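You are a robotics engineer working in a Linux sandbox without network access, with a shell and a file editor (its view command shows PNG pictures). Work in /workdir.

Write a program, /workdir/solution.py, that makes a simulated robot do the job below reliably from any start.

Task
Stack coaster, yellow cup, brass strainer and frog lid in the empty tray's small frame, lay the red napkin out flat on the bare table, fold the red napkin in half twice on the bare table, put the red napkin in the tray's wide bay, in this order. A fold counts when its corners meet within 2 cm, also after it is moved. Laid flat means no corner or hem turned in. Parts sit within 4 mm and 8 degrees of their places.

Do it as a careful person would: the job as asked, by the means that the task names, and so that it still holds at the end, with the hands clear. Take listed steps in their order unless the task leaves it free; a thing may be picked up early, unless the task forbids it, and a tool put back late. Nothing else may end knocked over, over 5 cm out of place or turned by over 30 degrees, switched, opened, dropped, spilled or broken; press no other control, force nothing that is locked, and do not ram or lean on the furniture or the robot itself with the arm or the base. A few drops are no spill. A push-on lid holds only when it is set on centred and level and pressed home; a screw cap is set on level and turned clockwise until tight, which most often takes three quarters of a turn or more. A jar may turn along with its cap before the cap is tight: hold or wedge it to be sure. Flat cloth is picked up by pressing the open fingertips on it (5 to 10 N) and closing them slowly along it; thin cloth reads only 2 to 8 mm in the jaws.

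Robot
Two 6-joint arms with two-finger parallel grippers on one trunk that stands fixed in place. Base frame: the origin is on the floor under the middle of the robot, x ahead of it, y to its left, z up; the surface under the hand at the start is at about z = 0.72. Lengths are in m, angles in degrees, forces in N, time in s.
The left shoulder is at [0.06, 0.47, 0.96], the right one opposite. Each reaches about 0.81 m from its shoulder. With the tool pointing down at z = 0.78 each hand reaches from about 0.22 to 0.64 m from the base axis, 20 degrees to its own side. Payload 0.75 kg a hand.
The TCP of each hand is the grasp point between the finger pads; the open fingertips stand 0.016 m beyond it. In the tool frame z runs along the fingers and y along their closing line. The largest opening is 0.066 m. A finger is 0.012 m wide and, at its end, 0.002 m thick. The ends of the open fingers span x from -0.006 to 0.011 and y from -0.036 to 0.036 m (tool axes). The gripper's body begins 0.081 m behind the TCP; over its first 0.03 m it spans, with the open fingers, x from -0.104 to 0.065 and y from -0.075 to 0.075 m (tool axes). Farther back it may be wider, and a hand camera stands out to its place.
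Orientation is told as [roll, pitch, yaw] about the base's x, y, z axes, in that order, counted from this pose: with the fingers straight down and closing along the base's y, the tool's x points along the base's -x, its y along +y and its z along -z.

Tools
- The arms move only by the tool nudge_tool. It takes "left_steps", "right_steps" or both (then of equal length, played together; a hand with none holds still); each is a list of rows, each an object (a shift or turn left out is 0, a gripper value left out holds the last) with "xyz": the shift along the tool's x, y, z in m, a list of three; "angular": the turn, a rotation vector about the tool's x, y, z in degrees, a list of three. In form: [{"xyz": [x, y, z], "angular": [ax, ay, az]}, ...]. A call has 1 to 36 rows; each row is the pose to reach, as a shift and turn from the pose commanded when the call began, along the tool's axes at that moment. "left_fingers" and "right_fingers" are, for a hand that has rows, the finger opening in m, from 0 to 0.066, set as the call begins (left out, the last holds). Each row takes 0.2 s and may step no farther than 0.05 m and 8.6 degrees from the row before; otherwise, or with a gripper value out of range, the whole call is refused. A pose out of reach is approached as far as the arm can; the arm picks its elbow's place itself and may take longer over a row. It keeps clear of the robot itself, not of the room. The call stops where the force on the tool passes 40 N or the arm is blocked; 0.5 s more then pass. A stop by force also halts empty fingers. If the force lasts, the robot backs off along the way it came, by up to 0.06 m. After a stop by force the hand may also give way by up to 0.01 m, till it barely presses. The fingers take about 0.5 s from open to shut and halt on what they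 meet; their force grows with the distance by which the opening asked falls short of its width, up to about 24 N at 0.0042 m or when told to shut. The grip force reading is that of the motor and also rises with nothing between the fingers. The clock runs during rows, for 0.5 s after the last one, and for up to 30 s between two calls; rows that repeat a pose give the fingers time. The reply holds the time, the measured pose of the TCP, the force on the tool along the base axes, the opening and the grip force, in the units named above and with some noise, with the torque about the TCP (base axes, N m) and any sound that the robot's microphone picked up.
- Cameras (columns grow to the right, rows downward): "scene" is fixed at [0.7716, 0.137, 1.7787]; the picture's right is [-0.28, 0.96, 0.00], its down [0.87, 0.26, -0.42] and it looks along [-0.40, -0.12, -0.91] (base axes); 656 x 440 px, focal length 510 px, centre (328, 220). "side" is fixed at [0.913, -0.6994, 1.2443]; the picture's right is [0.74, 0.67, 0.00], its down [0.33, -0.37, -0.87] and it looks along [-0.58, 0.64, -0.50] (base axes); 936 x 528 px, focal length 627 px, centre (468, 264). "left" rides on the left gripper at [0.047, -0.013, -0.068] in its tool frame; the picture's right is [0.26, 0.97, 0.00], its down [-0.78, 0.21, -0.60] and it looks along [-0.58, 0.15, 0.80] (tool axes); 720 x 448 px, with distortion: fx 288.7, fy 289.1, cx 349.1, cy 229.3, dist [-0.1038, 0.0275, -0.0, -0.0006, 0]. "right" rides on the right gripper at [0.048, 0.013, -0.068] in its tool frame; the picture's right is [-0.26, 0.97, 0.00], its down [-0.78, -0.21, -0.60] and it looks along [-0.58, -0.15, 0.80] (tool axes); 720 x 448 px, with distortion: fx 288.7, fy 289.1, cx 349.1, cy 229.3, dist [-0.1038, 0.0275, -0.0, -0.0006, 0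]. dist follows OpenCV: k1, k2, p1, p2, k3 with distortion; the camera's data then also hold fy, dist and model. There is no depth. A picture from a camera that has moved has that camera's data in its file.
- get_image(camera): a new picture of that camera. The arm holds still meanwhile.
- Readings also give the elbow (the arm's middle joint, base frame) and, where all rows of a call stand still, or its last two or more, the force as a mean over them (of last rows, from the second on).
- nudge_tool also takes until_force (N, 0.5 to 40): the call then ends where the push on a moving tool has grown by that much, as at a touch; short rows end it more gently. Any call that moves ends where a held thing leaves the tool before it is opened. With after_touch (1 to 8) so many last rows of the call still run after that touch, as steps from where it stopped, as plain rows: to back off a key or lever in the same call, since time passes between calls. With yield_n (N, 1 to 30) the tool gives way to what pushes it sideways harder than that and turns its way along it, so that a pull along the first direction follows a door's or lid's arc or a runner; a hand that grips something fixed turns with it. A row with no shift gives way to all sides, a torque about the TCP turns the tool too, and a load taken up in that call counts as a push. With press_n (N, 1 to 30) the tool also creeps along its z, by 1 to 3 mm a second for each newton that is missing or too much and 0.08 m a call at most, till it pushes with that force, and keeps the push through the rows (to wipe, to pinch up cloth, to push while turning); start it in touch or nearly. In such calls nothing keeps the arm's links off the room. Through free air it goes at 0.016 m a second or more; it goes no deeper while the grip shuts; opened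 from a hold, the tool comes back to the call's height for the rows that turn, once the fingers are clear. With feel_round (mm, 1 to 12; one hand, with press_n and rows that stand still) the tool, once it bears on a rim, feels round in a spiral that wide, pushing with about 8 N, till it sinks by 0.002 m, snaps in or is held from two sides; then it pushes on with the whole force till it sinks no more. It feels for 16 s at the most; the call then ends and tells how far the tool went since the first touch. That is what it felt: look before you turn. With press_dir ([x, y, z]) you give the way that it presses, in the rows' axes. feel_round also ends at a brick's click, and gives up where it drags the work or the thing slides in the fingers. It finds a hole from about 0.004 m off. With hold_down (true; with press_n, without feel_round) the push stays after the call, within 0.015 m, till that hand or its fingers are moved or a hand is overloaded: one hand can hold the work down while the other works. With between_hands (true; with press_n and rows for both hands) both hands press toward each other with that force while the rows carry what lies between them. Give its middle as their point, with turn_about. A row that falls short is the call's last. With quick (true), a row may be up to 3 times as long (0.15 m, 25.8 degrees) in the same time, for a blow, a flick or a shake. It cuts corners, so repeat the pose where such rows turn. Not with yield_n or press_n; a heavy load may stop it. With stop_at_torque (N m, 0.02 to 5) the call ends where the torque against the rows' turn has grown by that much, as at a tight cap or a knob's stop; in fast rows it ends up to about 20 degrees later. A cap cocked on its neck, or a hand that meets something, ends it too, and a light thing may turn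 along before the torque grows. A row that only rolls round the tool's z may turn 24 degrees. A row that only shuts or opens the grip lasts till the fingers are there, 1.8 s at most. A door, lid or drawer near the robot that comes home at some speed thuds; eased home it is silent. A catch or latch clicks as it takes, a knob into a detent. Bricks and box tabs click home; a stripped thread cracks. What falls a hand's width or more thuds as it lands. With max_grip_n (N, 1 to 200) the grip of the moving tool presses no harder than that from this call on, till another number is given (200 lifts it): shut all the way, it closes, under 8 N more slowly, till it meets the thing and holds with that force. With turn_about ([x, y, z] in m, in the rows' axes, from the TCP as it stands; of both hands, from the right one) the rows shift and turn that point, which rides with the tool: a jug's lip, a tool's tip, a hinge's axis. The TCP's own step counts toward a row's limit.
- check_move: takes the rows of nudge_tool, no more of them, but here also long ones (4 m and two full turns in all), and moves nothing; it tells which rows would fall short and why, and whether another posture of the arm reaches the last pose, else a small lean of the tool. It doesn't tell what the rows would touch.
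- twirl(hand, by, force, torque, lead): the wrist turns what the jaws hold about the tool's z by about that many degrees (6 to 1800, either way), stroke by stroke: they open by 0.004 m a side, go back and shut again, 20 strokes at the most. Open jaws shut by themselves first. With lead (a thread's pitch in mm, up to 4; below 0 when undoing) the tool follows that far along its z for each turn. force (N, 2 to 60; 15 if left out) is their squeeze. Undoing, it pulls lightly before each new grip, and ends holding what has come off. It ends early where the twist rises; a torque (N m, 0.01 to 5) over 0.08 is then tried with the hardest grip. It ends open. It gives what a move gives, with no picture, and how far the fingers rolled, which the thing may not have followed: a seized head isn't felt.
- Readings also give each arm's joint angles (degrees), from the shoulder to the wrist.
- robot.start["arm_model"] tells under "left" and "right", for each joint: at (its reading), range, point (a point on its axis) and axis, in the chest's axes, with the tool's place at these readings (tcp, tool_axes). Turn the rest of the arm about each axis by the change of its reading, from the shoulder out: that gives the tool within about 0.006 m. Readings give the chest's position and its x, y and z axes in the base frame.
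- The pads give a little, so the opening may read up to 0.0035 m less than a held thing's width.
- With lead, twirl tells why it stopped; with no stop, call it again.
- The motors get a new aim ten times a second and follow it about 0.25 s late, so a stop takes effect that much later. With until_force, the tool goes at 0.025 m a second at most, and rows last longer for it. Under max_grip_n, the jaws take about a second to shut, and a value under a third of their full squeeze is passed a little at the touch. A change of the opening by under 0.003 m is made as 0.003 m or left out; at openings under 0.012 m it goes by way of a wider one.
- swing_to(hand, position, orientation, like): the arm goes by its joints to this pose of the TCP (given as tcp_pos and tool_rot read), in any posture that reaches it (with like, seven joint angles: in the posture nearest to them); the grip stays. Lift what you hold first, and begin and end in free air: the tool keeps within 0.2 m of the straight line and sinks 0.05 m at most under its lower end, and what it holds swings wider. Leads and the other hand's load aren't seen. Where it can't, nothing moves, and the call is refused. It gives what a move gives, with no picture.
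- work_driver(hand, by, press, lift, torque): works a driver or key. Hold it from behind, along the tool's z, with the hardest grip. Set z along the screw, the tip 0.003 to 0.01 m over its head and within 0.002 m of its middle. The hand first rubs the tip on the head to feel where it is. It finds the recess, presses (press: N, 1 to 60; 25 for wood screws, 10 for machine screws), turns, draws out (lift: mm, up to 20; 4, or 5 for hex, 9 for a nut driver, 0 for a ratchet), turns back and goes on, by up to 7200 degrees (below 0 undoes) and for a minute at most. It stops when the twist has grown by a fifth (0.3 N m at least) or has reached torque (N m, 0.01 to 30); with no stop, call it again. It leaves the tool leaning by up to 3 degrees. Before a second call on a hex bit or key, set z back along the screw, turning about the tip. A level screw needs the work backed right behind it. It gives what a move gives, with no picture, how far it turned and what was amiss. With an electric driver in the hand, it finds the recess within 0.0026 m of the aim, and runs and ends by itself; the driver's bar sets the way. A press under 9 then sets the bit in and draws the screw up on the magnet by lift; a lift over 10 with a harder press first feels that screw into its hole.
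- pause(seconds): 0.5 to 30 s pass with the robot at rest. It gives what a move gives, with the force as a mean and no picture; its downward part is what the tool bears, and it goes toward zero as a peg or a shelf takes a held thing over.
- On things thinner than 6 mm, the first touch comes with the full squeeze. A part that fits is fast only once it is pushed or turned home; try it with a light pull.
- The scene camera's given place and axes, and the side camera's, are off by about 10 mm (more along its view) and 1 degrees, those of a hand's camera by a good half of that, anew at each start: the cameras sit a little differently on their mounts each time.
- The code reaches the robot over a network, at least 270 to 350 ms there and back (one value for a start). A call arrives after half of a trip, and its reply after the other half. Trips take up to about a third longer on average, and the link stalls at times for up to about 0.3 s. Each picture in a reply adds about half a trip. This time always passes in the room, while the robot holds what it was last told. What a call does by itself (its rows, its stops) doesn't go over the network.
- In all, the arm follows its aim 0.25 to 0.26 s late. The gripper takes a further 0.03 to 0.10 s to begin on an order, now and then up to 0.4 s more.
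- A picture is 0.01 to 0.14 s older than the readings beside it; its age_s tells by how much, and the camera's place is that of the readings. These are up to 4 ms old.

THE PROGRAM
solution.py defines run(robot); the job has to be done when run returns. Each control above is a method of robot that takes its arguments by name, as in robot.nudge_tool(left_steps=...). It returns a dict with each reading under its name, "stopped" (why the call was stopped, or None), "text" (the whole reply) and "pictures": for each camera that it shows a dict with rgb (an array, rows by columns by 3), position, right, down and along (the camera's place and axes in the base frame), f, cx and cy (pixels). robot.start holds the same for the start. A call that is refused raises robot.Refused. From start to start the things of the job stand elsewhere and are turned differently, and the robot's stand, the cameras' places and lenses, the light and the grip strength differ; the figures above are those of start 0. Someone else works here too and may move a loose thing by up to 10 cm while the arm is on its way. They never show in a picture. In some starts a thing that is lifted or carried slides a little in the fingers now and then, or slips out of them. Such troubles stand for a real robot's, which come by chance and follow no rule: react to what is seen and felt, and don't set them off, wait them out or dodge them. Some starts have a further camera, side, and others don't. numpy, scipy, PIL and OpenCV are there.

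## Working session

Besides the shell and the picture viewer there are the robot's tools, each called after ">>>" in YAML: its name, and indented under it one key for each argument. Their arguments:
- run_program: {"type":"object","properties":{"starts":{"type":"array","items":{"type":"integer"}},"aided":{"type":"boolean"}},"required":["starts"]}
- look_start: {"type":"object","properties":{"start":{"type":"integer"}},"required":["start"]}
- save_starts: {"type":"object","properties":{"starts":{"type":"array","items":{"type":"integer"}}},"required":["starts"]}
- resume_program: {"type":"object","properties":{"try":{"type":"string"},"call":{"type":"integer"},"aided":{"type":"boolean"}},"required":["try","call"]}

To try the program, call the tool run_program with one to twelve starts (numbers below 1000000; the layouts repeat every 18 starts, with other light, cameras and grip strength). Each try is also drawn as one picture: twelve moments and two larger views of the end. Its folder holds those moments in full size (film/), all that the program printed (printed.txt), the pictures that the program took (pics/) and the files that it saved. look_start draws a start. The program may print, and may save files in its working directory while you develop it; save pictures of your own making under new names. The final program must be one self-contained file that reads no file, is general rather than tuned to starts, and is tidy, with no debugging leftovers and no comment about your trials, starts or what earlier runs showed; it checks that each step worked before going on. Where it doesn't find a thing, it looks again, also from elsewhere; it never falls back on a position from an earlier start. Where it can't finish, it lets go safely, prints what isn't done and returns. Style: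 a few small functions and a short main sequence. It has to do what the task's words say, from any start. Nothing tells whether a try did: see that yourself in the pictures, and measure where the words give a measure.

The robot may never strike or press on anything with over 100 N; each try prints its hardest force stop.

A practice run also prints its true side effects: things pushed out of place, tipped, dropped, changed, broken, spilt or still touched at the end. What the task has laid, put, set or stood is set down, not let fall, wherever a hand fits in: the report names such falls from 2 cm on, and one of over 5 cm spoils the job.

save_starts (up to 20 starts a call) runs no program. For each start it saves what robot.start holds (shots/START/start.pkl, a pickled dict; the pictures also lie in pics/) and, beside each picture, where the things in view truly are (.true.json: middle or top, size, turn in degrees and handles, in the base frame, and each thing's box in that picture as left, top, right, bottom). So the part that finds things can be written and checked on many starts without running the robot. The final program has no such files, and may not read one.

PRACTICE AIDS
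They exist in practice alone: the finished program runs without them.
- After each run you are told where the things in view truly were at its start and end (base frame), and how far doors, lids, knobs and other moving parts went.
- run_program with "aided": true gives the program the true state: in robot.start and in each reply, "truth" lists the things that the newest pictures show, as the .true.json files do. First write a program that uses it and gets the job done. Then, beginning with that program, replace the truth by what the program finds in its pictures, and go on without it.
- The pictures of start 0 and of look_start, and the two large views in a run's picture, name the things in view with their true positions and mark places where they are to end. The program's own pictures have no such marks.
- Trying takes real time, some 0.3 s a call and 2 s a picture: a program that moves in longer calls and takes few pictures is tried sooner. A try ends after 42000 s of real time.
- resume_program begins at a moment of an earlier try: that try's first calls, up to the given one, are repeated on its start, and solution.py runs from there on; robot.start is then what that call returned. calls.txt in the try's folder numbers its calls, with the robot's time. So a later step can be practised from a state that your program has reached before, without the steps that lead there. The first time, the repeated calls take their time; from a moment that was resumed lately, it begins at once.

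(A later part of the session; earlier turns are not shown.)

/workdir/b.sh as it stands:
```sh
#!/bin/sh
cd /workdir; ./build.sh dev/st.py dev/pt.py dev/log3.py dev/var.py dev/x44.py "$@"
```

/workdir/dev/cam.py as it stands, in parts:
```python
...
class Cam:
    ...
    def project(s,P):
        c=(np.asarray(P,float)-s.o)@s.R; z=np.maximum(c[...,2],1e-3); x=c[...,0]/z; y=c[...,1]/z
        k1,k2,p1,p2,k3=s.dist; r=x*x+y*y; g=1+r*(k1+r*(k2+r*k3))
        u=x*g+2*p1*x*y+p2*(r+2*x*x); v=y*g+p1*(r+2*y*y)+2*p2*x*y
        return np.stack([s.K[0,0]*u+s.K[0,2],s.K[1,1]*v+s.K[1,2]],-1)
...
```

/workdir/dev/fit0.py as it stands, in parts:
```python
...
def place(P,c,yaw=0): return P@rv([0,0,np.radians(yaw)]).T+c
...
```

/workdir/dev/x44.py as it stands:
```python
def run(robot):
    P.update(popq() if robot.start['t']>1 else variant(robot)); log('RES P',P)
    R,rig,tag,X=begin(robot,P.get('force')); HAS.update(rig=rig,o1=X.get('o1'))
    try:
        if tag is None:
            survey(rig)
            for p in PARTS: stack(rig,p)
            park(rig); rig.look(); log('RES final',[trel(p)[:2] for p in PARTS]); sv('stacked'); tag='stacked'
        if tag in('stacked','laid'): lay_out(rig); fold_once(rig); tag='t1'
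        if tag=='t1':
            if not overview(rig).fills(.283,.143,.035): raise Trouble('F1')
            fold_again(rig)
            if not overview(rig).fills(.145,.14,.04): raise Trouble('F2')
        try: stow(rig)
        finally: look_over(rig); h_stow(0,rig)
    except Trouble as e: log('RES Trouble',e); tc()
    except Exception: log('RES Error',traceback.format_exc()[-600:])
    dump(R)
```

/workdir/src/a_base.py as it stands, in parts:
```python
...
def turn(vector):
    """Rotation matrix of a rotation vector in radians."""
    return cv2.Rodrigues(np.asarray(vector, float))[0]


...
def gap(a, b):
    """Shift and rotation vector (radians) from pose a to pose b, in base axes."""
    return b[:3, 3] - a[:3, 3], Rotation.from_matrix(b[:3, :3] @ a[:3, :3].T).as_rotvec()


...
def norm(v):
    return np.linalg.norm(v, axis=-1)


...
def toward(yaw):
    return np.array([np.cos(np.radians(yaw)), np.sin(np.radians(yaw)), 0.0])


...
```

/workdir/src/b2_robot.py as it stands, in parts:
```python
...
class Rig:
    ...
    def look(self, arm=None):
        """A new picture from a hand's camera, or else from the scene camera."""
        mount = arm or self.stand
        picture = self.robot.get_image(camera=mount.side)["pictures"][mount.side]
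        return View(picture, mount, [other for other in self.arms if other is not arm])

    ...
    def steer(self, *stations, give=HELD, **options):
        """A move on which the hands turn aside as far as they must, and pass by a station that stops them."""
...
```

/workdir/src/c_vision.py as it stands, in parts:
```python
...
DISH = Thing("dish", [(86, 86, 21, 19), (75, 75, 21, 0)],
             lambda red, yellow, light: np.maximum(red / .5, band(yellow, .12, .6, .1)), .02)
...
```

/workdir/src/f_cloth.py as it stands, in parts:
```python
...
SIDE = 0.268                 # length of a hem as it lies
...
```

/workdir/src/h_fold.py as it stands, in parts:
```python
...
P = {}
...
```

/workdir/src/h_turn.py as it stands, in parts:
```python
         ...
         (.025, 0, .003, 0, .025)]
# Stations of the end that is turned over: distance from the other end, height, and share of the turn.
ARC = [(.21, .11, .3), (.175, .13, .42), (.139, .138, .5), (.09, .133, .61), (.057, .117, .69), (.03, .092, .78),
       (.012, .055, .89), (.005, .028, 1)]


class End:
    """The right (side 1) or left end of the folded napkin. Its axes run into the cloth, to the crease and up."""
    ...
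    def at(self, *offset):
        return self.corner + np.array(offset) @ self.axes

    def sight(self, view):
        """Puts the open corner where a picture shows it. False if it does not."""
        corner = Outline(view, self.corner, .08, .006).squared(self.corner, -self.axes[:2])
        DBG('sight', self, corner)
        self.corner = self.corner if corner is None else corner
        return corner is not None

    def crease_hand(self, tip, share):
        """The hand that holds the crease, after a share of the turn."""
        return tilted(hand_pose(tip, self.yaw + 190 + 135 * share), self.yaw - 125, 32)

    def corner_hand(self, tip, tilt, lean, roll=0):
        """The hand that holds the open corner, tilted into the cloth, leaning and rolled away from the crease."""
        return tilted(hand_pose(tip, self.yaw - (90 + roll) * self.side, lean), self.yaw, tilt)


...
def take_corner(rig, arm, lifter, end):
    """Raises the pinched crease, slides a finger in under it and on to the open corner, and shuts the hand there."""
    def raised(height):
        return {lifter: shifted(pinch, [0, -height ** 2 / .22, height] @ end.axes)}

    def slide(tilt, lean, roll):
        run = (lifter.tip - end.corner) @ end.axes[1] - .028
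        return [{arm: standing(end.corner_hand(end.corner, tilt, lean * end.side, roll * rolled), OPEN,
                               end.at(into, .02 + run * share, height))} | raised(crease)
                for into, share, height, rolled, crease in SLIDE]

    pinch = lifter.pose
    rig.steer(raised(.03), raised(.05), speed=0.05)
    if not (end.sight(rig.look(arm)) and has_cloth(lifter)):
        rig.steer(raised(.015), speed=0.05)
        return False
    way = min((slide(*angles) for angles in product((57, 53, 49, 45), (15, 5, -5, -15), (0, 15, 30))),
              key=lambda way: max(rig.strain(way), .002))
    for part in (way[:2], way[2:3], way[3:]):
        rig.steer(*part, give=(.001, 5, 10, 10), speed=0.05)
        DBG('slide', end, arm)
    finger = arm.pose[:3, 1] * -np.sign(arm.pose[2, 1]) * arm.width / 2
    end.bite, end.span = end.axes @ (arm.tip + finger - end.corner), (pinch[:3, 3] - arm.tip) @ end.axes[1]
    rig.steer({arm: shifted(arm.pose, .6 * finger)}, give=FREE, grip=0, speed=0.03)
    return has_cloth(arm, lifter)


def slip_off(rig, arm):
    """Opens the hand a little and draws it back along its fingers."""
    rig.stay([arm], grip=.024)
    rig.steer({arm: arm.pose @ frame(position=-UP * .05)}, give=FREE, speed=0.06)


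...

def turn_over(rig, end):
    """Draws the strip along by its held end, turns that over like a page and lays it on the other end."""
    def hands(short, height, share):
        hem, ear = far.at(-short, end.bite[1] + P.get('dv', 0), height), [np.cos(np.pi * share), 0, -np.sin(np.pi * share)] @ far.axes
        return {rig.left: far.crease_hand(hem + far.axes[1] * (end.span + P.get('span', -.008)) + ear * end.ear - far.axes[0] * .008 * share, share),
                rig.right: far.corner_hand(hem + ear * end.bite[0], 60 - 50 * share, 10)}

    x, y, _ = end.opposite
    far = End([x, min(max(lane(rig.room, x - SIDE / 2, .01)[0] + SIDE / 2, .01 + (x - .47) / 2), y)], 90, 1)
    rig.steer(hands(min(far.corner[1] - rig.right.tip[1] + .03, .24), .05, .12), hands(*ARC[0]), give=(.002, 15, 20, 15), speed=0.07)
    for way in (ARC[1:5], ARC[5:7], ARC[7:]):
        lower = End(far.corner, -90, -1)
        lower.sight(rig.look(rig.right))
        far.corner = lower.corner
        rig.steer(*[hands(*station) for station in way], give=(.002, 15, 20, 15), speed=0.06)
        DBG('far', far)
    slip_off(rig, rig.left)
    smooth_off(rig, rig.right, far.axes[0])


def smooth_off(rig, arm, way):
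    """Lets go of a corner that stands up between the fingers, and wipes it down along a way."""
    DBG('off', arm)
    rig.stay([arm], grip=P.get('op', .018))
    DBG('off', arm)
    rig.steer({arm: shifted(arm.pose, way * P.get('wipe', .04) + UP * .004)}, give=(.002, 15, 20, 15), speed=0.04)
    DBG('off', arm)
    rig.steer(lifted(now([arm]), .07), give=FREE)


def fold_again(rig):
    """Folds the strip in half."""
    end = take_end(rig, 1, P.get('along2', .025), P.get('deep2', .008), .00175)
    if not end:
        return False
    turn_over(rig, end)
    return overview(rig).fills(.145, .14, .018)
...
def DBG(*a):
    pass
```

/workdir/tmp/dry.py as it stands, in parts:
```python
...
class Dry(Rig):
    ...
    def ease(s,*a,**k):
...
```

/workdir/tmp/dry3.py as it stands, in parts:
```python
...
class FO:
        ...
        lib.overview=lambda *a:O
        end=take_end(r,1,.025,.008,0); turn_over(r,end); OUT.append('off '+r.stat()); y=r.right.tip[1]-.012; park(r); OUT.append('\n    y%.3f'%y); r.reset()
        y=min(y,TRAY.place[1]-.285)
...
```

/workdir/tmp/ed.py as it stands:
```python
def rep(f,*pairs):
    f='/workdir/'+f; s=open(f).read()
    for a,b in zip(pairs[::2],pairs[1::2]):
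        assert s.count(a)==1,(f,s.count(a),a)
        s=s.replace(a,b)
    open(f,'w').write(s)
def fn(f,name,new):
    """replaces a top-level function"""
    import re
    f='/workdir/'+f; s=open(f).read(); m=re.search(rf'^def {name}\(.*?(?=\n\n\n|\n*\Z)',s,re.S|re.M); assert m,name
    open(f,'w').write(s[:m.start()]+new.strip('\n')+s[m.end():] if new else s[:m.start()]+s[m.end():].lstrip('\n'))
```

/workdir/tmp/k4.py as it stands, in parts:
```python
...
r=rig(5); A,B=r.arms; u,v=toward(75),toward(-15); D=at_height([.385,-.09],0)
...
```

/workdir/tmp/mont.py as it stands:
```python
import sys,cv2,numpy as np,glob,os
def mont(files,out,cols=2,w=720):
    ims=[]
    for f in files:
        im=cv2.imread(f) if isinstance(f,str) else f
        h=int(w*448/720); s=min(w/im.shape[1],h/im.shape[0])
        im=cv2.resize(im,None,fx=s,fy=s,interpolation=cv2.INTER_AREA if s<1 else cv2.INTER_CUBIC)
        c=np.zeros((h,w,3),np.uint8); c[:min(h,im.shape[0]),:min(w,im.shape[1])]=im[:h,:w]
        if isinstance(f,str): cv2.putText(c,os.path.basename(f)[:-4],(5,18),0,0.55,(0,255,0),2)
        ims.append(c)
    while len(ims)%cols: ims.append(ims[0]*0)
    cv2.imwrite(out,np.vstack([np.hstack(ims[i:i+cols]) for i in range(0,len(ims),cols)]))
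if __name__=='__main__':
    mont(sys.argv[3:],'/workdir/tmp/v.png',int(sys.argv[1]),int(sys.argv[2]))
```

View /workdir/tmp/v.png

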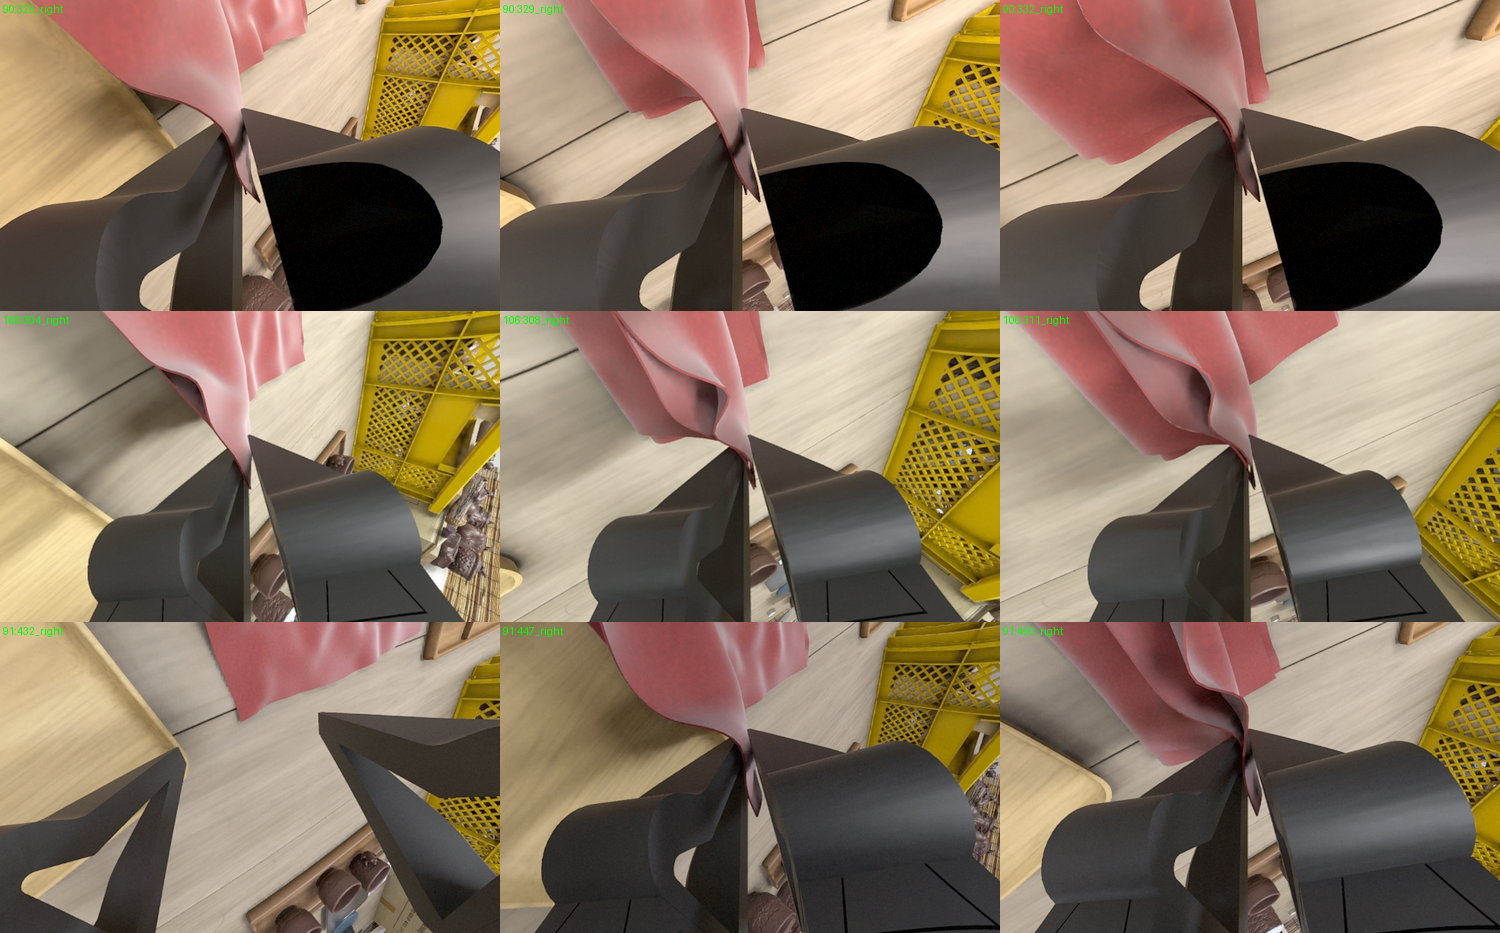

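```bash
cd /workdir; sed -n 1,95p src/c_vision.py; grep -n "def look_over" -A16 src/*.py; grep -n "def park" -A14 src/*.py; cat dev/hooks.py | head -60
```

```text
# ---------------------------------------------------------------- pictures

class Stand:
    """The scene camera's mount: its shift and turn from the given place."""

    SPREAD = np.array([.015] * 3 + [.025] * 3)
    side = "scene"

    def __init__(self):
        self.error, self.wood = np.zeros(6), None


class View:
    """One picture, and the way between its pixels and the base frame."""

    def __init__(self, picture, mount, others=()):
        self.rgb, self.mount = np.asarray(picture["rgb"]), mount
        axes = np.array([picture["right"], picture["down"], picture["along"]]).T
        self.given = frame(Rotation.from_matrix(axes).as_matrix(), picture["position"])
        self.lens = np.array([[picture["f"], 0, picture["cx"]],
                              [0, picture.get("fy", picture["f"]), picture["cy"]], [0, 0, 1.0]])
        self.warp = np.array(picture.get("dist", np.zeros(5)), float)
        self.clear = np.ones(self.rgb.shape[:2], np.float32)
        if isinstance(mount, Arm):
            self.joints, self.width = mount.joints, mount.width
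            self.given = np.linalg.inv(mount.read) @ self.given
        self.known = None
        self.mask_arms(others)
        soft = cv2.GaussianBlur(self.rgb.astype(np.float32), (0, 0), 0.7)
        logs = np.log(soft + 8)
        self.warmth = (soft[..., 0] - soft[..., 2]) / (soft.sum(2) + 10)
        self.tints = np.dstack([logs[..., 0] - logs[..., 1], logs[..., 1] - logs[..., 2], np.log(soft.mean(2) + 8)])
        if mount.wood is None:
            tints, seen = self.from_above(grid([.36, -.4], [.7, .3], .005), wood=0)
            bright = tints[seen][tints[seen][:, 2] > np.percentile(tints[seen][:, 2], 40)]
            mount.wood = np.median(bright, 0)

    def poses(self):
        """The poses of the hand, if any, and of the camera, with the mount's errors as now known."""
        error = self.mount.error
        if self.known is None or (self.known[0] != error).any():
            hand = self.mount.true_pose(self.joints, error) if isinstance(self.mount, Arm) else np.eye(4)
            self.known = error.copy(), hand, hand @ nudged(self.given, error[-6:])
        return self.known[1:]

    hand = property(lambda self: self.poses()[0])
    pose = property(lambda self: self.poses()[1])

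    def shows(self, point, within=9.0):
        """Whether a point falls on the picture; for a hand's camera, also whether it is this near."""
        near = norm(point - self.pose[:3, 3]) < within or isinstance(self.mount, Stand)
        return near and bool(np.all(np.abs(self.project(point) / self.clear.shape[::-1] - 0.5) < 0.55))

    def mask_arms(self, others):
        """Marks the pixels that the camera's own fingers or the other arms may cover."""
        eye = self.pose[:3, 3]
        if isinstance(self.mount, Arm):
            for side in (-1, 1):
                outline = [(x, side * (self.width / 2 + y), -back) for back, x0, x1, y1 in FINGER
                           for x in (x0, x1) for y in (-.002, y1)]
                pixels = self.project(apply(self.hand, outline)).astype(np.int32)
                cv2.fillConvexPoly(self.clear, cv2.convexHull(pixels), 0)
        for arm in others:
            for ball, radius in zip(*arm.outline()):
                if (ball - eye) @ self.pose[:3, 2] > 0.5 * norm(ball - eye):
                    size = self.lens[0, 0] * (radius + 0.003) / ((ball - eye) @ self.pose[:3, 2])
                    cv2.circle(self.clear, self.project(ball).astype(int).tolist(), int(size), 0, -1)

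    def without(self, *things):
        """The same picture with these things masked."""
        view = copy.copy(self)
        view.clear = self.clear.copy()
        for thing in things:
            pixels = self.project(apply(thing.pose, thing.hull * [1.1, 1.1, 1])).astype(np.int32)
            cv2.fillConvexPoly(view.clear, cv2.convexHull(pixels), 0)
        return view

    def project(self, points):
        """Pixels of points; those far outside the field of view stay far outside."""
        seen = (np.asarray(points) - self.pose[:3, 3]) @ self.pose[:3, :3]
        depth = np.maximum(seen[..., 2], 1e-3)
        x, y = seen[..., 0] / depth, seen[..., 1] / depth
        k1, k2, p1, p2, k3 = self.warp
        r = np.minimum(x * x + y * y, 4)
        gain = 1 + r * (k1 + r * (k2 + r * k3))
        u = x * gain + 2 * p1 * x * y + p2 * (r + 2 * x * x)
        v = y * gain + 2 * p2 * x * y + p1 * (r + 2 * y * y)
        return np.stack([u, v], -1) * self.lens[[0, 1], [0, 1]] + self.lens[:2, 2]

    def rays(self, pixels):
        pixels = np.asarray(pixels, float).reshape(-1, 1, 2)
        flat = cv2.undistortPointsIter(pixels, self.lens, self.warp, None, None, (3, 30, 1e-9))[:, 0]
        return unit(np.c_[flat, np.ones(len(flat))] @ self.pose[:3, :3].T)
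src/d_survey.py:148:def look_over(rig):
src/d_survey.py-149-    """A scene picture with the hands out of the way. Finds the tray and the dish again if they have moved."""
src/d_survey.py-150-    park(rig)
src/d_survey.py-151-    view = rig.look()
src/d_survey.py-152-    for thing in (TRAY, DISH):
src/d_survey.py-153-        pose, score = thing.spot(view, thing.place - .12, thing.place + .12, cell=0.004)
src/d_survey.py-154-        if score > 0.45 and norm(pose[:3, 3] - thing.place) > .015:
src/d_survey.py-155-            thing.put(pose)
src/d_survey.py-156-            thing.fit([view])
src/d_survey.py-157-            mark(rig.room, thing)
src/d_survey.py-158-    return view
src/d_survey.py:5:def park(rig, arms=None):
src/d_survey.py-6-    """Takes the hands up and out of the scene camera's way."""
src/d_survey.py-7-    goals = {arm: hand_pose([.16, .22 * side, .97], -70 * side) for arm, side in zip(rig.arms, (1, -1))
src/d_survey.py-8-             if arm in (arms or rig.arms) and norm(arm.tip - [.16, .22 * side, .97]) > 0.03}
src/d_survey.py-9-    if goals:
src/d_survey.py-10-        rig.travel(goals, grip=OPEN)
src/d_survey.py-11-
src/d_survey.py-12-
src/d_survey.py-13-def find_crate(view):
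src/d_survey.py-14-    """The corner of the tall yellow crate that is nearest to the work, or None."""
src/d_survey.py-15-    red, yellow, light = np.moveaxis(view.tints - view.mount.wood, -1, 0)
src/d_survey.py-16-    labels, _ = ndimage.label(ndimage.binary_opening((yellow - 1.5 * red + light.clip(0) / 2 > .4) & (view.clear > 0)))
src/d_survey.py-17-    sizes = np.bincount(labels[labels > 0], minlength=1)
src/d_survey.py-18-    if sizes.max() < 1200:
src/d_survey.py-19-        return None
# ---- dev hooks
import sys, re, pickle, os, time, builtins, traceback
np.set_printoptions(precision=4,suppress=True,linewidth=200)
T0=time.time(); LOGF=open('dev.txt','w')
def log(*a):
    print(*a,file=LOGF); LOGF.flush()
class Spy:
    def __init__(s,robot):
        s.r=robot; s.start=robot.start; s.Refused=robot.Refused; s.n=0; s.T={}; s.last=robot.start; s.see(robot.start); s.pics=[]
    def see(s,r):
        for t in r.get('truth',[]) or []: s.T[t['name']]=t
    def nudge_tool(s,**k):
        s.n+=1; r=s.r.nudge_tool(**k); s.see(r); s.last=r
        hs=[h for h in ('left','right') if h+'_steps' in k]
        log(f"#{s.n} t={r['t']} rt={time.time()-T0:.0f}",len(k[hs[0]+'_steps']),{a:b for a,b in k.items() if 'steps' not in a},*[f"{h[0]}:{r[h+'_tcp_pos']}{r[h+'_tool_rot']} F{r[h+'_force']} w{r[h+'_grip_width']}" for h in hs],r['stopped'] or '',[l for l in r['text'].split('\n') if not re.match(r't:|(left|right)_(tcp_pos|tool_rot|force|torque|grip_width|grip_force|joint angles|elbow):|chest |stops so|\w+ joints allow',l)] or '')
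        return r
    def get_image(s,**k):
        s.n+=1; r=s.r.get_image(**k); s.see(r); log(f'#{s.n} pic',k)
        s.pics.append((s.n,k['camera'],{a:b for a,b in s.last.items() if a not in('pictures','arm_model')},{a:b for a,b in r['pictures'][k['camera']].items() if a!='rgb'},r.get('truth')))
        return r
    def __getattr__(s,a):
        def f(**k):
            s.n+=1; r=getattr(s.r,a)(**k); log(f'#{s.n}',a,r['text'][:300] if a=='check_move' else ''); return r
        return f
def load_cal(rig,run):
    for arm in rig.arms:
        p=pickle.load(open(f'/workdir/{run}/p2_{arm.side}.pkl','rb'))[0]
        arm.error=np.r_[p[:6],p[18:21],p[6:12]]
        arm.error[4]+=p[16]*0.0
def nap(R,*cams):
    for c in cams or ['scene']: R.get_image(camera=c)
    t=R.T['red napkin']; log('NAP',t['own_corners'],t['lies_open'],t['top_z']); return np.array(t['own_corners'])
JL=[]
_move=Rig.move
def _spy_move(self,*st,**k):
    pre={a:(a.joints.copy(),a.play.copy()) for a in st[0]}; ok=_move(self,*st,**k)
    for a,g in st[-1].items():
        log('   miss',a.side[0],((a.tip-g[:3,3])*1000).round(1))
    return ok
Rig.move=_spy_move
def devrig(robot,run='runs/003_start0',start=0):
    R=Spy(robot)
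    if 'arm_model' not in R.start:
        log('no arm model'); R.start=dict(R.start); R.start['arm_model']=pickle.load(open(f'/workdir/shots/{start}/start.pkl','rb'))['arm_model']
    rig=Rig(R)
    if run: load_cal(rig,run)
    import glob,json
    T={t['name']:t for f in glob.glob(f'/workdir/shots/{start}/pics/*.true.json') for t in json.load(open(f))['things']}
    t=np.array(T['guest tray']['centre']); d=T['bamboo dish']; room=rig.room
    room.put('tray',t,[.095,.14,.008]); room.put('stack',[t[0],t[1]-.0915,.775],[.026,.026,.055])
    room.put('dish',d['centre'],[.086,.086,.011],d['yaw']); room.put('crate',[t[0]+.115+.2,t[1]+.04+.2,.875],[.2,.2,.155])
    return R,rig
def diag(c,i):
    d=unit(unit((c[i-1]-c[i])*[1,1,0])+unit((c[(i+1)%4]-c[i])*[1,1,0])); return d
def sides(c): return (norm((c-np.roll(c,-1,0))[:,:2])*1000).round(), (norm((c-np.roll(c,2,0))[:2,:2])*1000).round()
def hview(R,arm): return View(R.get_image(camera=arm.side)['pictures'][arm.side],arm)
def redpts(v,h=.002):
    t=v.tints-v.mount.wood; m=((t[...,0]-t[...,1]>.3)&(v.rgb[...,0]>50)&(t[...,1]<.05)).astype(np.uint8); m=cv2.morphologyEx(m,cv2.MORPH_OPEN,np.ones((3,3)))
    cs=cv2.findContours(m,cv2.RETR_EXTERNAL,cv2.CHAIN_APPROX_NONE)[0]
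    return v.ground(max(cs,key=cv2.contourArea)[:,0],h)
```

```bash
cd /workdir; cp -r src bak/src_204; cd tmp; cat > e1.py <<'E'
from ed import *
fn('h_turn','turn_over','''def turn_over(rig, end):
    """Draws the strip along by its held end, turns that over like a page and lays it on the other end.

    How high the end is lifted sets the length of the upper half. If that is short, it drags the lower corner along.
    """
    def hands(angle, radius):
        ray, share = [-np.cos(np.radians(angle)), 0, np.sin(np.radians(angle))] @ far.axes, angle / 180
        tip = far.at(-SIDE / 2, end.bite[1], .004) + ray * radius
        return {rig.left: far.crease_hand(tip + far.axes[1] * (end.span + P.get('span', .003)) + ray * P.get('mx', .018) * share, share),
                rig.right: far.corner_hand(tip, 60 - 50 * share, 10)}

    def swing(*stations):
        rig.steer(*[hands(*station) for station in stations], give=(.002, 15, 20, 15), speed=0.06)
        view, lower, before = rig.look(rig.right), End(far.corner, -90, -1), far.corner
        view.clear[:, :int(view.project(rig.right.tip)[0]) + 10] = 0
        lower.sight(view)
        far.corner = lower.corner
        DBG('far', far)
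        return far.corner[1] - before[1]

    x, y, _ = end.opposite
    clear = DISH.place[1] + .085 * np.abs(toward(DISH.yaw)).sum()
    far, lift, reach = End([x, min(max(clear + SIDE / 2 + .01, (x - .48) / 2), y)], 90, 1), P.get('lift', .1), P.get('reach', .105)
    swing((20, min(far.corner[1] - SIDE / 2 - rig.right.tip[1] + .02, .095)), (25, .095), (60, .092))
    for attempt in range(3):
        swing((90, lift), (120, lift - .005))
        dragged = swing((145, reach), (165, reach))
        if dragged < .005:
            break
        swing((130, lift - .015))
        lift += dragged / 2
    rig.steer(hands(P.get('last', 173), reach - .002), give=(.002, 15, 20, 15), speed=0.04, free=False)
    DBG('far', far)
    slip_off(rig, rig.left)
    smooth_off(rig, rig.right, far.axes[0])
''')
rep('h_turn','''# Stations of the end that is turned over: distance from the other end, height, and share of the turn.
ARC = [(.21, .11, .3), (.175, .13, .42), (.139, .138, .5), (.09, .133, .61), (.057, .117, .69), (.03, .092, .78),
       (.012, .055, .89), (.005, .028, 1)]
''','',
"end.corner_hand(end.corner, tilt, lean * end.side, roll * rolled)","end.corner_hand(end.corner, tilt, 10 - back * rolled, roll * rolled)",
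"def slide(tilt, lean, roll)","def slide(tilt, back, roll)",
"(15, 5, -5, -15)","(0, 10, 20, 30)",
"P.get('op', .018)","P.get('op', .026)")
E
python3 e1.py; cat ed.py; cd ..; grep -n "lean \* end.side" src/h_turn.py; sed -n 1,60p tmp/dry3.py
```

```text
def rep(f,*pairs):
    f='/workdir/'+f; s=open(f).read()
    for a,b in zip(pairs[::2],pairs[1::2]):
        assert s.count(a)==1,(f,s.count(a),a)
        s=s.replace(a,b)
    open(f,'w').write(s)
def fn(f,name,new):
    """replaces a top-level function"""
    import re
    f='/workdir/'+f; s=open(f).read(); m=re.search(rf'^def {name}\(.*?(?=\n\n\n|\n*\Z)',s,re.S|re.M); assert m,name
    open(f,'w').write(s[:m.start()]+new.strip('\n')+s[m.end():] if new else s[:m.start()]+s[m.end():].lstrip('\n'))
74:        return [{arm: standing(end.corner_hand(end.corner, tilt, lean * end.side, roll * rolled), OPEN,
import sys,os; sys.path.insert(0,'tmp')
import lib
from dry import *
class FO:
    def __init__(s,*a): pass
    def squared(s,p,w): return at_height(p,0)
def show(P):
    z=P[:3,2]; return f'hd{heading(P[:3,1])-90:.0f} t{np.degrees(np.arccos(min(1,-z[2]))):.0f}>{heading(z):.0f}'
CUR={}; OUT=[]
def dbg(n,*a):
    if n in('pinched','slide','far','carry'): OUT.append((a[0] if n=='carry' else n)[:3]+' '+CUR['r'].stat()+(str([show(x.pose) for x in CUR['r'].arms]) if os.environ.get('S') else ' '+show(a[1].pose) if n=='pinched' or n=='slide' and not OUT[-1].startswith('sli') else ''))
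lib.Outline=FO; lib.DBG=dbg
def rect(x0,x1,y0,y1): return np.array([[x0,y1,TABLE],[x0,y0,TABLE],[x1,y0,TABLE],[x1,y1,TABLE]])
lib.P.update(eval(os.environ.get('P','{}')))
for n in map(int,sys.argv[1:] or range(18)):
    r=CUR['r']=Dry(n); OUT.clear()
    for p in PARTS: p.put(seat(p)); mark(r.room,p)
    try:
        park(r); r.reset(); e=min(draw_ends(r.room),key=lambda t:t[0])[1]; c=rect(e[0],e[0]+.138,e[1]-.138,e[1]+.138); OUT.append(str(e[:2]))
        class O: corners=lambda:c
        lib.overview=lambda *a:O
        end=take_end(r,1,.025,.008,0); turn_over(r,end); OUT.append('off '+r.stat()); y=r.right.tip[1]-.012; park(r); OUT.append('\n    y%.3f'%y); r.reset()
        y=min(y,TRAY.place[1]-.285)
        class O:
            corners=lambda:rect(e[0],e[0]+.138,y-.138,y); fills=lambda *a:True
        lib.overview=lambda *a:O; stow(r); OUT.append('off '+r.stat())
    except Trouble as e: OUT.append(str(e)+r.stat())
    print(n,' | '.join(o if os.environ.get('S') else __import__('re').sub(r' \d+/-?\d+/\d+','',o) for o in OUT))Traceback (most recent call last):
  File "/workdir/tmp/e1.py", line 2, in <module>
    fn('h_turn','turn_over','''def turn_over(rig, end):
    ~~^^^^^^^^^^^^^^^^^^^^^^^^^^^^^^^^^^^^^^^^^^^^^^^^^
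        """Draws the strip along by its held end, turns that over like a page and lays it on the other end.
        ^^^^^^^^^^^^^^^^^^^^^^^^^^^^^^^^^^^^^^^^^^^^^^^^^^^^^^^^^^^^^^^^^^^^^^^^^^^^^^^^^^^^^^^^^^^^^^^^^^^
    ...<32 lines>...
        smooth_off(rig, rig.right, far.axes[0])
        ^^^^^^^^^^^^^^^^^^^^^^^^^^^^^^^^^^^^^^^
    ''')
    ^^^^
  File "/workdir/tmp/ed.py", line 10, in fn
    f='/workdir/'+f; s=open(f).read(); m=re.search(rf'^def {name}\(.*?(?=\n\n\n|\n*\Z)',s,re.S|re.M); assert m,name
                       ~~~~^^^
FileNotFoundError: [Errno 2] No such file or directory: '/workdir/h_turn'
```

```bash
cd /workdir/tmp; sed -i "s#f='/workdir/'+f;#f='/workdir/'+(f if '/' in f else 'src/'+f+'.py');#" ed.py; python3 e1.py; python3 - <<'E'
from ed import *
rep('h_turn',"10 - back * rolled","lean - back * rolled","def slide(tilt, back, roll)","def slide(tilt, lean, back, roll)","(0, 10, 20, 30)","(10, -5), (0, 12, 24)")
E
cd ..; ./b.sh; cat > /tmp/p.py <<'E'
s=open('/workdir/tmp/dry3.py').read()
s=s.replace("lib.Outline=FO;","class FV:\n    clear=np.ones((9,9)); project=lambda s,p:[1,1]\nDry.look=lambda s,a=None:FV()\nlib.Outline=FO;").replace("y=r.right.tip[1]-.012","y=r.right.tip[1]-.008")
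open('/workdir/tmp/dry3.py','w').write(s)
E
python3 /tmp/p.py; time python3 tmp/dry3.py 0 2 6 9 11 12 16
```

```text
2139 solution.py
0 [0.33  0.027] | pin hd-90 t40>-32 | sli hd-26 t58>96 | sli | sli | no clear way for the arms79/45/36 S9
2 [0.373 0.042] | pin hd-90 t44>-30 | sli hd-26 t58>92 | sli | sli | no clear way for the arms95/32/45 S9
6 [0.33  0.024] | pin hd-90 t40>-32 | sli hd-24 t54>96 | sli | sli | no clear way for the arms75/43/31 S9
9 [ 0.33  -0.073] | pin hd-90 t51>-47 | sli hd-24 t54>92 | sli | sli | no clear way for the arms97/38/60 S9
11 [0.33 0.12] | pin hd-90 t38>-25 | sli hd-21 t50>108 | sli | sli | far | far | far | far | off | 
    y0.080 | pin hd-270 t40>32 | sli hd26 t58>-96 | sli | sli | up | lay | lay | lay | off
12 [0.373 0.12 ] | pin hd-90 t42>-23 | sli hd-26 t58>92 | sli | sli | far | far | far | far | off | 
    y0.065 | pin hd-270 t42>23 | sli hd26 t58>-92 | sli | sli | up | lay | lay | lay | off
16 [ 0.33  -0.026] | pin hd-90 t42>-39 | sli hd-24 t54>92 | sli | sli | no clear way for the arms101/35/58 S10
real	0m8.250s
user	0m8.207s
sys	0m0.116s
```

```bash
cd /workdir; cat > tmp/k9.py <<'E'
import sys; sys.path.insert(0,'tmp')
import lib
from dry import *
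r=Dry(9); r.room.boxes={k:v for k,v in r.room.boxes.items() if k=='platform'}
def hands(far,angle,radius):
    ray, share = [-np.cos(np.radians(angle)), 0, np.sin(np.radians(angle))] @ far.axes, angle / 180
    tip = far.at(-SIDE / 2, .017, .004) + ray * radius
    return {r.left: far.crease_hand(tip + far.axes[1] * (.113) + ray * .018 * share, share), r.right: far.corner_hand(tip, 60 - 50 * share, 10)}
for x in (.44,.47,.51):
  for y in (-.06,-.03,0,.03,.06,.09):
    far=End([x,y],90,1); out=[]
    for a in (20,60,90,120,145,173):
        h=hands(far,a,.1); e,s=r.ease([h],(.002,15,20,15),0)
        out.append('%2.0f/%2.0f/%2.0f'%(s*1000,*[np.degrees(norm(gap(h[k],e[0][k])[1])) for k in h]))
    print(x,y,'  '.join(out))
E
python3 tmp/k9.py; sed -n 1,50p tmp/dry.py
```

```text
0.44 -0.06 65/26/ 0   6/34/ 0   0/16/ 0   0/ 0/ 0   0/ 0/ 0   0/ 0/ 0
0.44 -0.03 36/26/ 0   0/24/ 0   0/ 7/ 0   0/ 0/ 0   0/ 0/ 0   0/ 0/ 0
0.44 0  6/27/ 0   0/13/ 0   0/ 0/ 0   0/ 0/ 0   0/ 0/ 0   1/ 0/ 0
0.44 0.03  0/18/ 0   0/ 4/ 0   0/ 0/ 0   0/ 0/ 0   0/ 0/ 0   1/ 2/ 0
0.44 0.06  0/ 8/ 0   0/ 0/ 0   0/ 0/ 0   0/ 0/ 0   0/ 0/ 0   0/ 3/ 0
0.44 0.09  0/ 0/ 0   0/ 0/ 0   0/ 0/ 0   0/ 0/ 0   0/ 0/ 0   0/ 6/ 3
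0.47 -0.06 62/32/ 0  14/35/ 0   0/19/ 0   0/ 1/ 0   0/ 0/ 0   0/ 0/ 0
0.47 -0.03 32/34/ 0   0/27/ 0   0/ 9/ 0   0/ 0/ 0   0/ 0/ 0   0/ 0/ 0
0.47 0  9/31/ 0   0/16/ 0   0/ 1/ 0   0/ 0/ 0   0/ 0/ 0   0/ 0/ 0
0.47 0.03  0/22/ 0   0/ 7/ 0   0/ 0/ 0   0/ 0/ 0   0/ 0/ 0   0/ 0/ 0
0.47 0.06  0/11/ 0   0/ 0/ 0   0/ 0/ 0   0/ 0/ 0   0/ 0/ 0   1/ 2/ 1
0.47 0.09  0/ 2/ 0   0/ 0/ 0   0/ 0/ 0   0/ 0/ 0   0/ 0/ 0   0/ 5/ 9
0.51 -0.06 67/38/ 0  22/38/ 0   0/24/ 0   0/ 6/ 0   0/ 0/ 0   0/ 0/ 0
0.51 -0.03 40/38/ 0  10/34/ 0   0/14/ 0   0/ 0/ 0   0/ 0/ 0   0/ 0/ 0
0.51 0 22/32/ 0   0/21/ 0   0/ 5/ 0   0/ 0/ 0   0/ 0/ 0   0/ 0/ 0
0.51 0.03  4/29/ 0   0/11/ 0   0/ 0/ 0   0/ 0/ 0   0/ 0/ 0   0/ 0/ 2
0.51 0.06  0/16/ 0   0/ 3/ 0   0/ 0/ 0   0/ 0/ 0   0/ 0/ 0   0/ 2/ 9
0.51 0.09  0/ 6/ 0   0/ 0/ 0   0/ 0/ 0   0/ 0/ 0   0/ 0/ 6   0/ 5/17
import sys,os; sys.path.insert(0,'tmp')
from lib import *
class Dry(Rig):
    def __init__(s,n):
        Rig.__init__(s,Fake(startof(n))); T=truth(n); s.reset()
        for k,th in NAMES.items():
            th.put(level([*T[k]['centre'][:2],TABLE],wrap(T[k]['yaw']+90,90 if th is DISH else 180)))
        mark(s.room,TRAY,DISH); s.room.edge=TRAY.place[0]-.128; s.room.put('crate',at_height(TRAY.place+[.344,.231,0],.155),[.203,.203,.158])
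    def reset(s): s.j4=s.j6=s.miss=s.worst=0; s.j5=99
    def stat(s):
        r=f"{s.j4:.0f}/{s.j5:.0f}/{s.j6:.0f}"+(f" MISS{s.miss*1000:.0f}" if s.miss>.002 else '')+(f" S{s.worst*1000:.0f}" if s.worst>.003 else ''); s.reset(); return r
    def ease(s,*a,**k):
        e,w=Rig.ease(s,*a,**k)
        if not any(a[1]): return e,w
        s.worst=max(s.worst,w)
        if w>.003 and not k.get('alone') and os.environ.get('V'):
            for i,g in enumerate(e):
                G={**now(s.arms),**g}; P={x:p[None] for x,p in G.items()}; W={x:x.width for x in G}; t=s.room.strain(P,W,G)[0]
                if t.max()>.003:
                    nb=len(Room.RADII); names=['span','near','bend','roll','wedge']+['table']*(nb-6)+[f'{b}{j}' for b in s.room.boxes for j in range(nb)]
                    names=[x.side[0]+':'+n for x in G for n in names]+[f'arms{j}' for j in range(nb)]
                    print('   ',i,len(e),[(names[j],round(t[j]*1000)) for j in np.argsort(-t)[:3]],[(p[:3,3].round(3).tolist(),round(heading(p[:3,1])-90),round(np.degrees(np.arccos(-p[2,2]))),round(heading(p[:3,2]))) for p in G.values()])
        return e,w
    def move(s,*st,speed=.14,grip=None,**k):
        for g in fill([now(st[0]),*st],.02,4):
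            for a,p in g.items():
                a.joints,m=a.solve(p,a.joints); d=np.degrees(a.joints); s.miss=max(s.miss,m); s.j4=max(s.j4,abs(d[3])); s.j5=min(s.j5,d[4]); s.j6=max(s.j6,abs(d[5]))
                if grip is not None: a.width=max(grip,.003)
        return True
    def stay(s,arms,rows=1,grip=None,**k):
        for a in arms:
            if grip is not None: a.width=.053 if k.get('max_grip_n')==22 else max(grip,.003)
    def look(s,arm=None): return None
def still_there(*a): return True
def in_hand(*a): pass
if __name__=='__main__':
  import lib; lib.still_there=still_there; lib.in_hand=in_hand
  for n in map(int,sys.argv[1:] or range(18)):
    r=Dry(n); o=[]
    try:
        park(r); tour(r); o.append('tour '+r.stat()); mark(r.room,*PARTS)
        for p in PARTS:
            del r.room.boxes[p.name]; c,*plan=plan_grip(r,p,p.pose,seat(p))
            if c>=NO_WAY: o.append(p.name[:3]+' NOWAY'); p.put(seat(p))
            else: shift(r,p,seat(p),*plan); o.append(f"{p.name[:3]} {plan[0].side[0]}{plan[1]},{plan[2]:.0f},{plan[3]:.0f} "+r.stat())
            mark(r.room,p)
        park(r); r.reset()
        class O: middle=DISH.place
        lib.overview=lambda *a:O; draw_out(r,lay_site(r.room)); o.append('draw '+r.stat()+str(r.right.tip[:2].round(2)))
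    except Trouble as e: o.append(str(e)+r.stat())
```

```bash
cd /workdir/tmp; python3 - <<'E'
from ed import *
rep('h_turn',"(x - .48) / 2), y)]","(x - .42) / 2), y)]")
E
cd ..; ./b.sh; python3 tmp/dry3.py 0 2 6 9 16 | cut -c1-200; echo "dict(stop='t2')" > dev/q.txt
```

```text
2139 solution.py
0 [0.33  0.027] | pin hd-90 t40>-32 | sli hd-26 t58>96 | sli | sli | far | far | far | far | off | 
    y0.024 | pin hd-270 t38>25 | sli hd26 t63>-109 | sli | sli | up | lay | lay | lay | off
2 [0.373 0.042] | pin hd-90 t44>-30 | sli hd-26 t58>92 | sli | sli | far | far | far | far | off | 
    y0.046 | pin hd-270 t42>23 | sli hd26 t58>-92 | sli | sli | up | lay | lay | lay | off
6 [0.33  0.024] | pin hd-90 t40>-32 | sli hd-24 t54>96 | sli | sli | far | far | far | far | off | 
    y0.024 | pin hd-270 t38>25 | sli hd26 t58>-96 | sli | sli | up | lay | lay | lay | off
9 [ 0.33  -0.073] | pin hd-90 t51>-47 | sli hd-24 t54>92 | sli | sli | far | far | far | far | off | 
    y0.024 | pin hd-270 t35>9 | sli hd24 t54>-92 | sli | sli | up | lay | lay | lay | off
16 [ 0.33  -0.026] | pin hd-90 t42>-39 | sli hd-24 t54>92 | sli | sli | far | far | far | far | off | 
    y0.024 | pin hd-270 t36>17 | sli hd26 t58>-96 | sli | sli | up | lay | lay | lay | off
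```

>>> resume_program:
  try: "runs/204_start90"
  call: 255
  aided: true

```text
start 90: the program ran to its end; ended at 570 s after 55 calls; force stops 0; side effects: none; picture: runs/205_start90/film.png
truly, at the start (base frame, m): wooden coaster middle [0.597, 0.286, 0.728], turned 164.0 degrees; yellow guest cup middle [0.587, 0.156, 0.745], turned 103.0 degrees; brass strainer middle [0.428, 0.124, 0.736], turned 94.0 degrees; frog lid middle [0.366, 0.035, 0.737], turned -45.0 degrees; red napkin middle [0.399, -0.296, 0.738], its own corners [[0.318, -0.228, 0.749], [0.323, -0.365, 0.748], [0.481, -0.365, 0.725], [0.466, -0.215, 0.73]], 31% lying open; bare table top [0.493, 0.04, 0.72], turned -90.0 degrees; tray's wide bay top [0.385, 0.364, 0.726], turned -90.0 degrees; bamboo dish middle [0.401, -0.297, 0.731], turned -86.0 degrees; purple-banded tea cup middle [0.665, 0.535, 0.876], turned 171.0 degrees; wood-grain tea cup middle [0.711, 0.613, 0.87], turned 170.0 degrees
truly, at the end (base frame, m): wooden coaster middle [0.385, 0.226, 0.734], turned -90.0 degrees; yellow guest cup middle [0.385, 0.226, 0.765], turned 77.0 degrees; brass strainer middle [0.385, 0.226, 0.784], turned 98.0 degrees; frog lid middle [0.386, 0.226, 0.811], turned 37.0 degrees; red napkin middle [0.407, -0.021, 0.726], its own corners [[0.479, 0.032, 0.721], [0.484, 0.036, 0.727], [0.484, 0.052, 0.721], [0.474, 0.018, 0.722]], 28% lying open; bare table top [0.493, 0.04, 0.72], turned -90.0 degrees; tray's wide bay top [0.385, 0.364, 0.726], turned -90.0 degrees; guest tray middle [0.386, 0.32, 0.728], turned -90.0 degrees; bamboo dish middle [0.402, -0.297, 0.731], turned -86.0 degrees
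```

```bash
cd /workdir; cat > l.sh <<'E'
#!/bin/sh
# l.sh RUN [regex] [width]: RES lines
for d in runs/$1_*; do echo "== $d"; grep ^RES $d/dev.txt | grep -E "${2:-.}" | cut -c5-${3:-200} | sed 's/, /,/g; s/  */ /g'; done
E
chmod +x l.sh; ./l.sh 205 'end|pinched|taken|sight|far|off|F2|Tr|Err' 150;  python3 tmp/ev.py 205 90 '(far|off)' '0 1 2 3 4 5 6 7 8 9' side 0 4 '(300,130,640,370)' .7
```

```text
== runs/205_start90
end 1 [459,-92] 91 [[273,-6,1],[261,0,12],[-3,-2,7],[-2,1,2]]
 pinched 0.0016 hd-88 t43>-38 [11,120,12] moved [[3,-10,0],[4,-10,0]]
 sight ([-5,-12],[[5,1,7],[7,2,2]])
 taken True [0.0016,0.0019] [[-5,4,-35],[-7,-1,-30]] [26,16,116,18]
 sight ([-17,-21],[[3,-2,1],[16,4,11]])
 far [472,33] c [[-3,-2,1],[-16,4,11],[-216,45,111],[-217,45,105]] tips [[-195,151,77],[-195,43,82]] ['hd-37 t39>-38','hd0 t44>7
 sight ([4,2],[[-1,-3,1],[10,4,13]])
 far [470,28] c [[1,-3,1],[-10,4,13],[-93,20,120],[-96,20,115]] tips [[-74,127,100],[-81,18,86]] ['hd6 t32>-35','hd0 t28>69'] [0
 sight False
 far [470,28] c [[1,-3,1],[-10,4,13],[-31,21,67],[-35,21,64]] tips [[-17,133,42],[-28,20,31]] ['hd43 t33>-35','hd0 t17>55'] [0.0
 far [470,28] c [[6,-3,1],[-7,2,4],[-32,20,53],[-36,20,50]] tips [[-17,132,20],[-30,18,17]] ['hd49 t32>-35','hd0 t15>50'] [0.001
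 off [473,28] [[2,8,1],[-2,-8,5],[-7,-44,53],[-6,-48,51]] tip [-4,-42,17]
 off [473,28] [[2,8,1],[-2,-8,6],[-10,-52,52],[-7,-54,49]] tip [-3,-41,18]
 off [473,27] [[3,7,1],[-3,-7,3],[-2,11,30],[5,8,18]] tip [-4,-2,21]
F2 True 3D 35 xy 35 [[-1,-3,1],[-6,-17,2],[4,17,1],[4,1,7]]
Trouble stop
```

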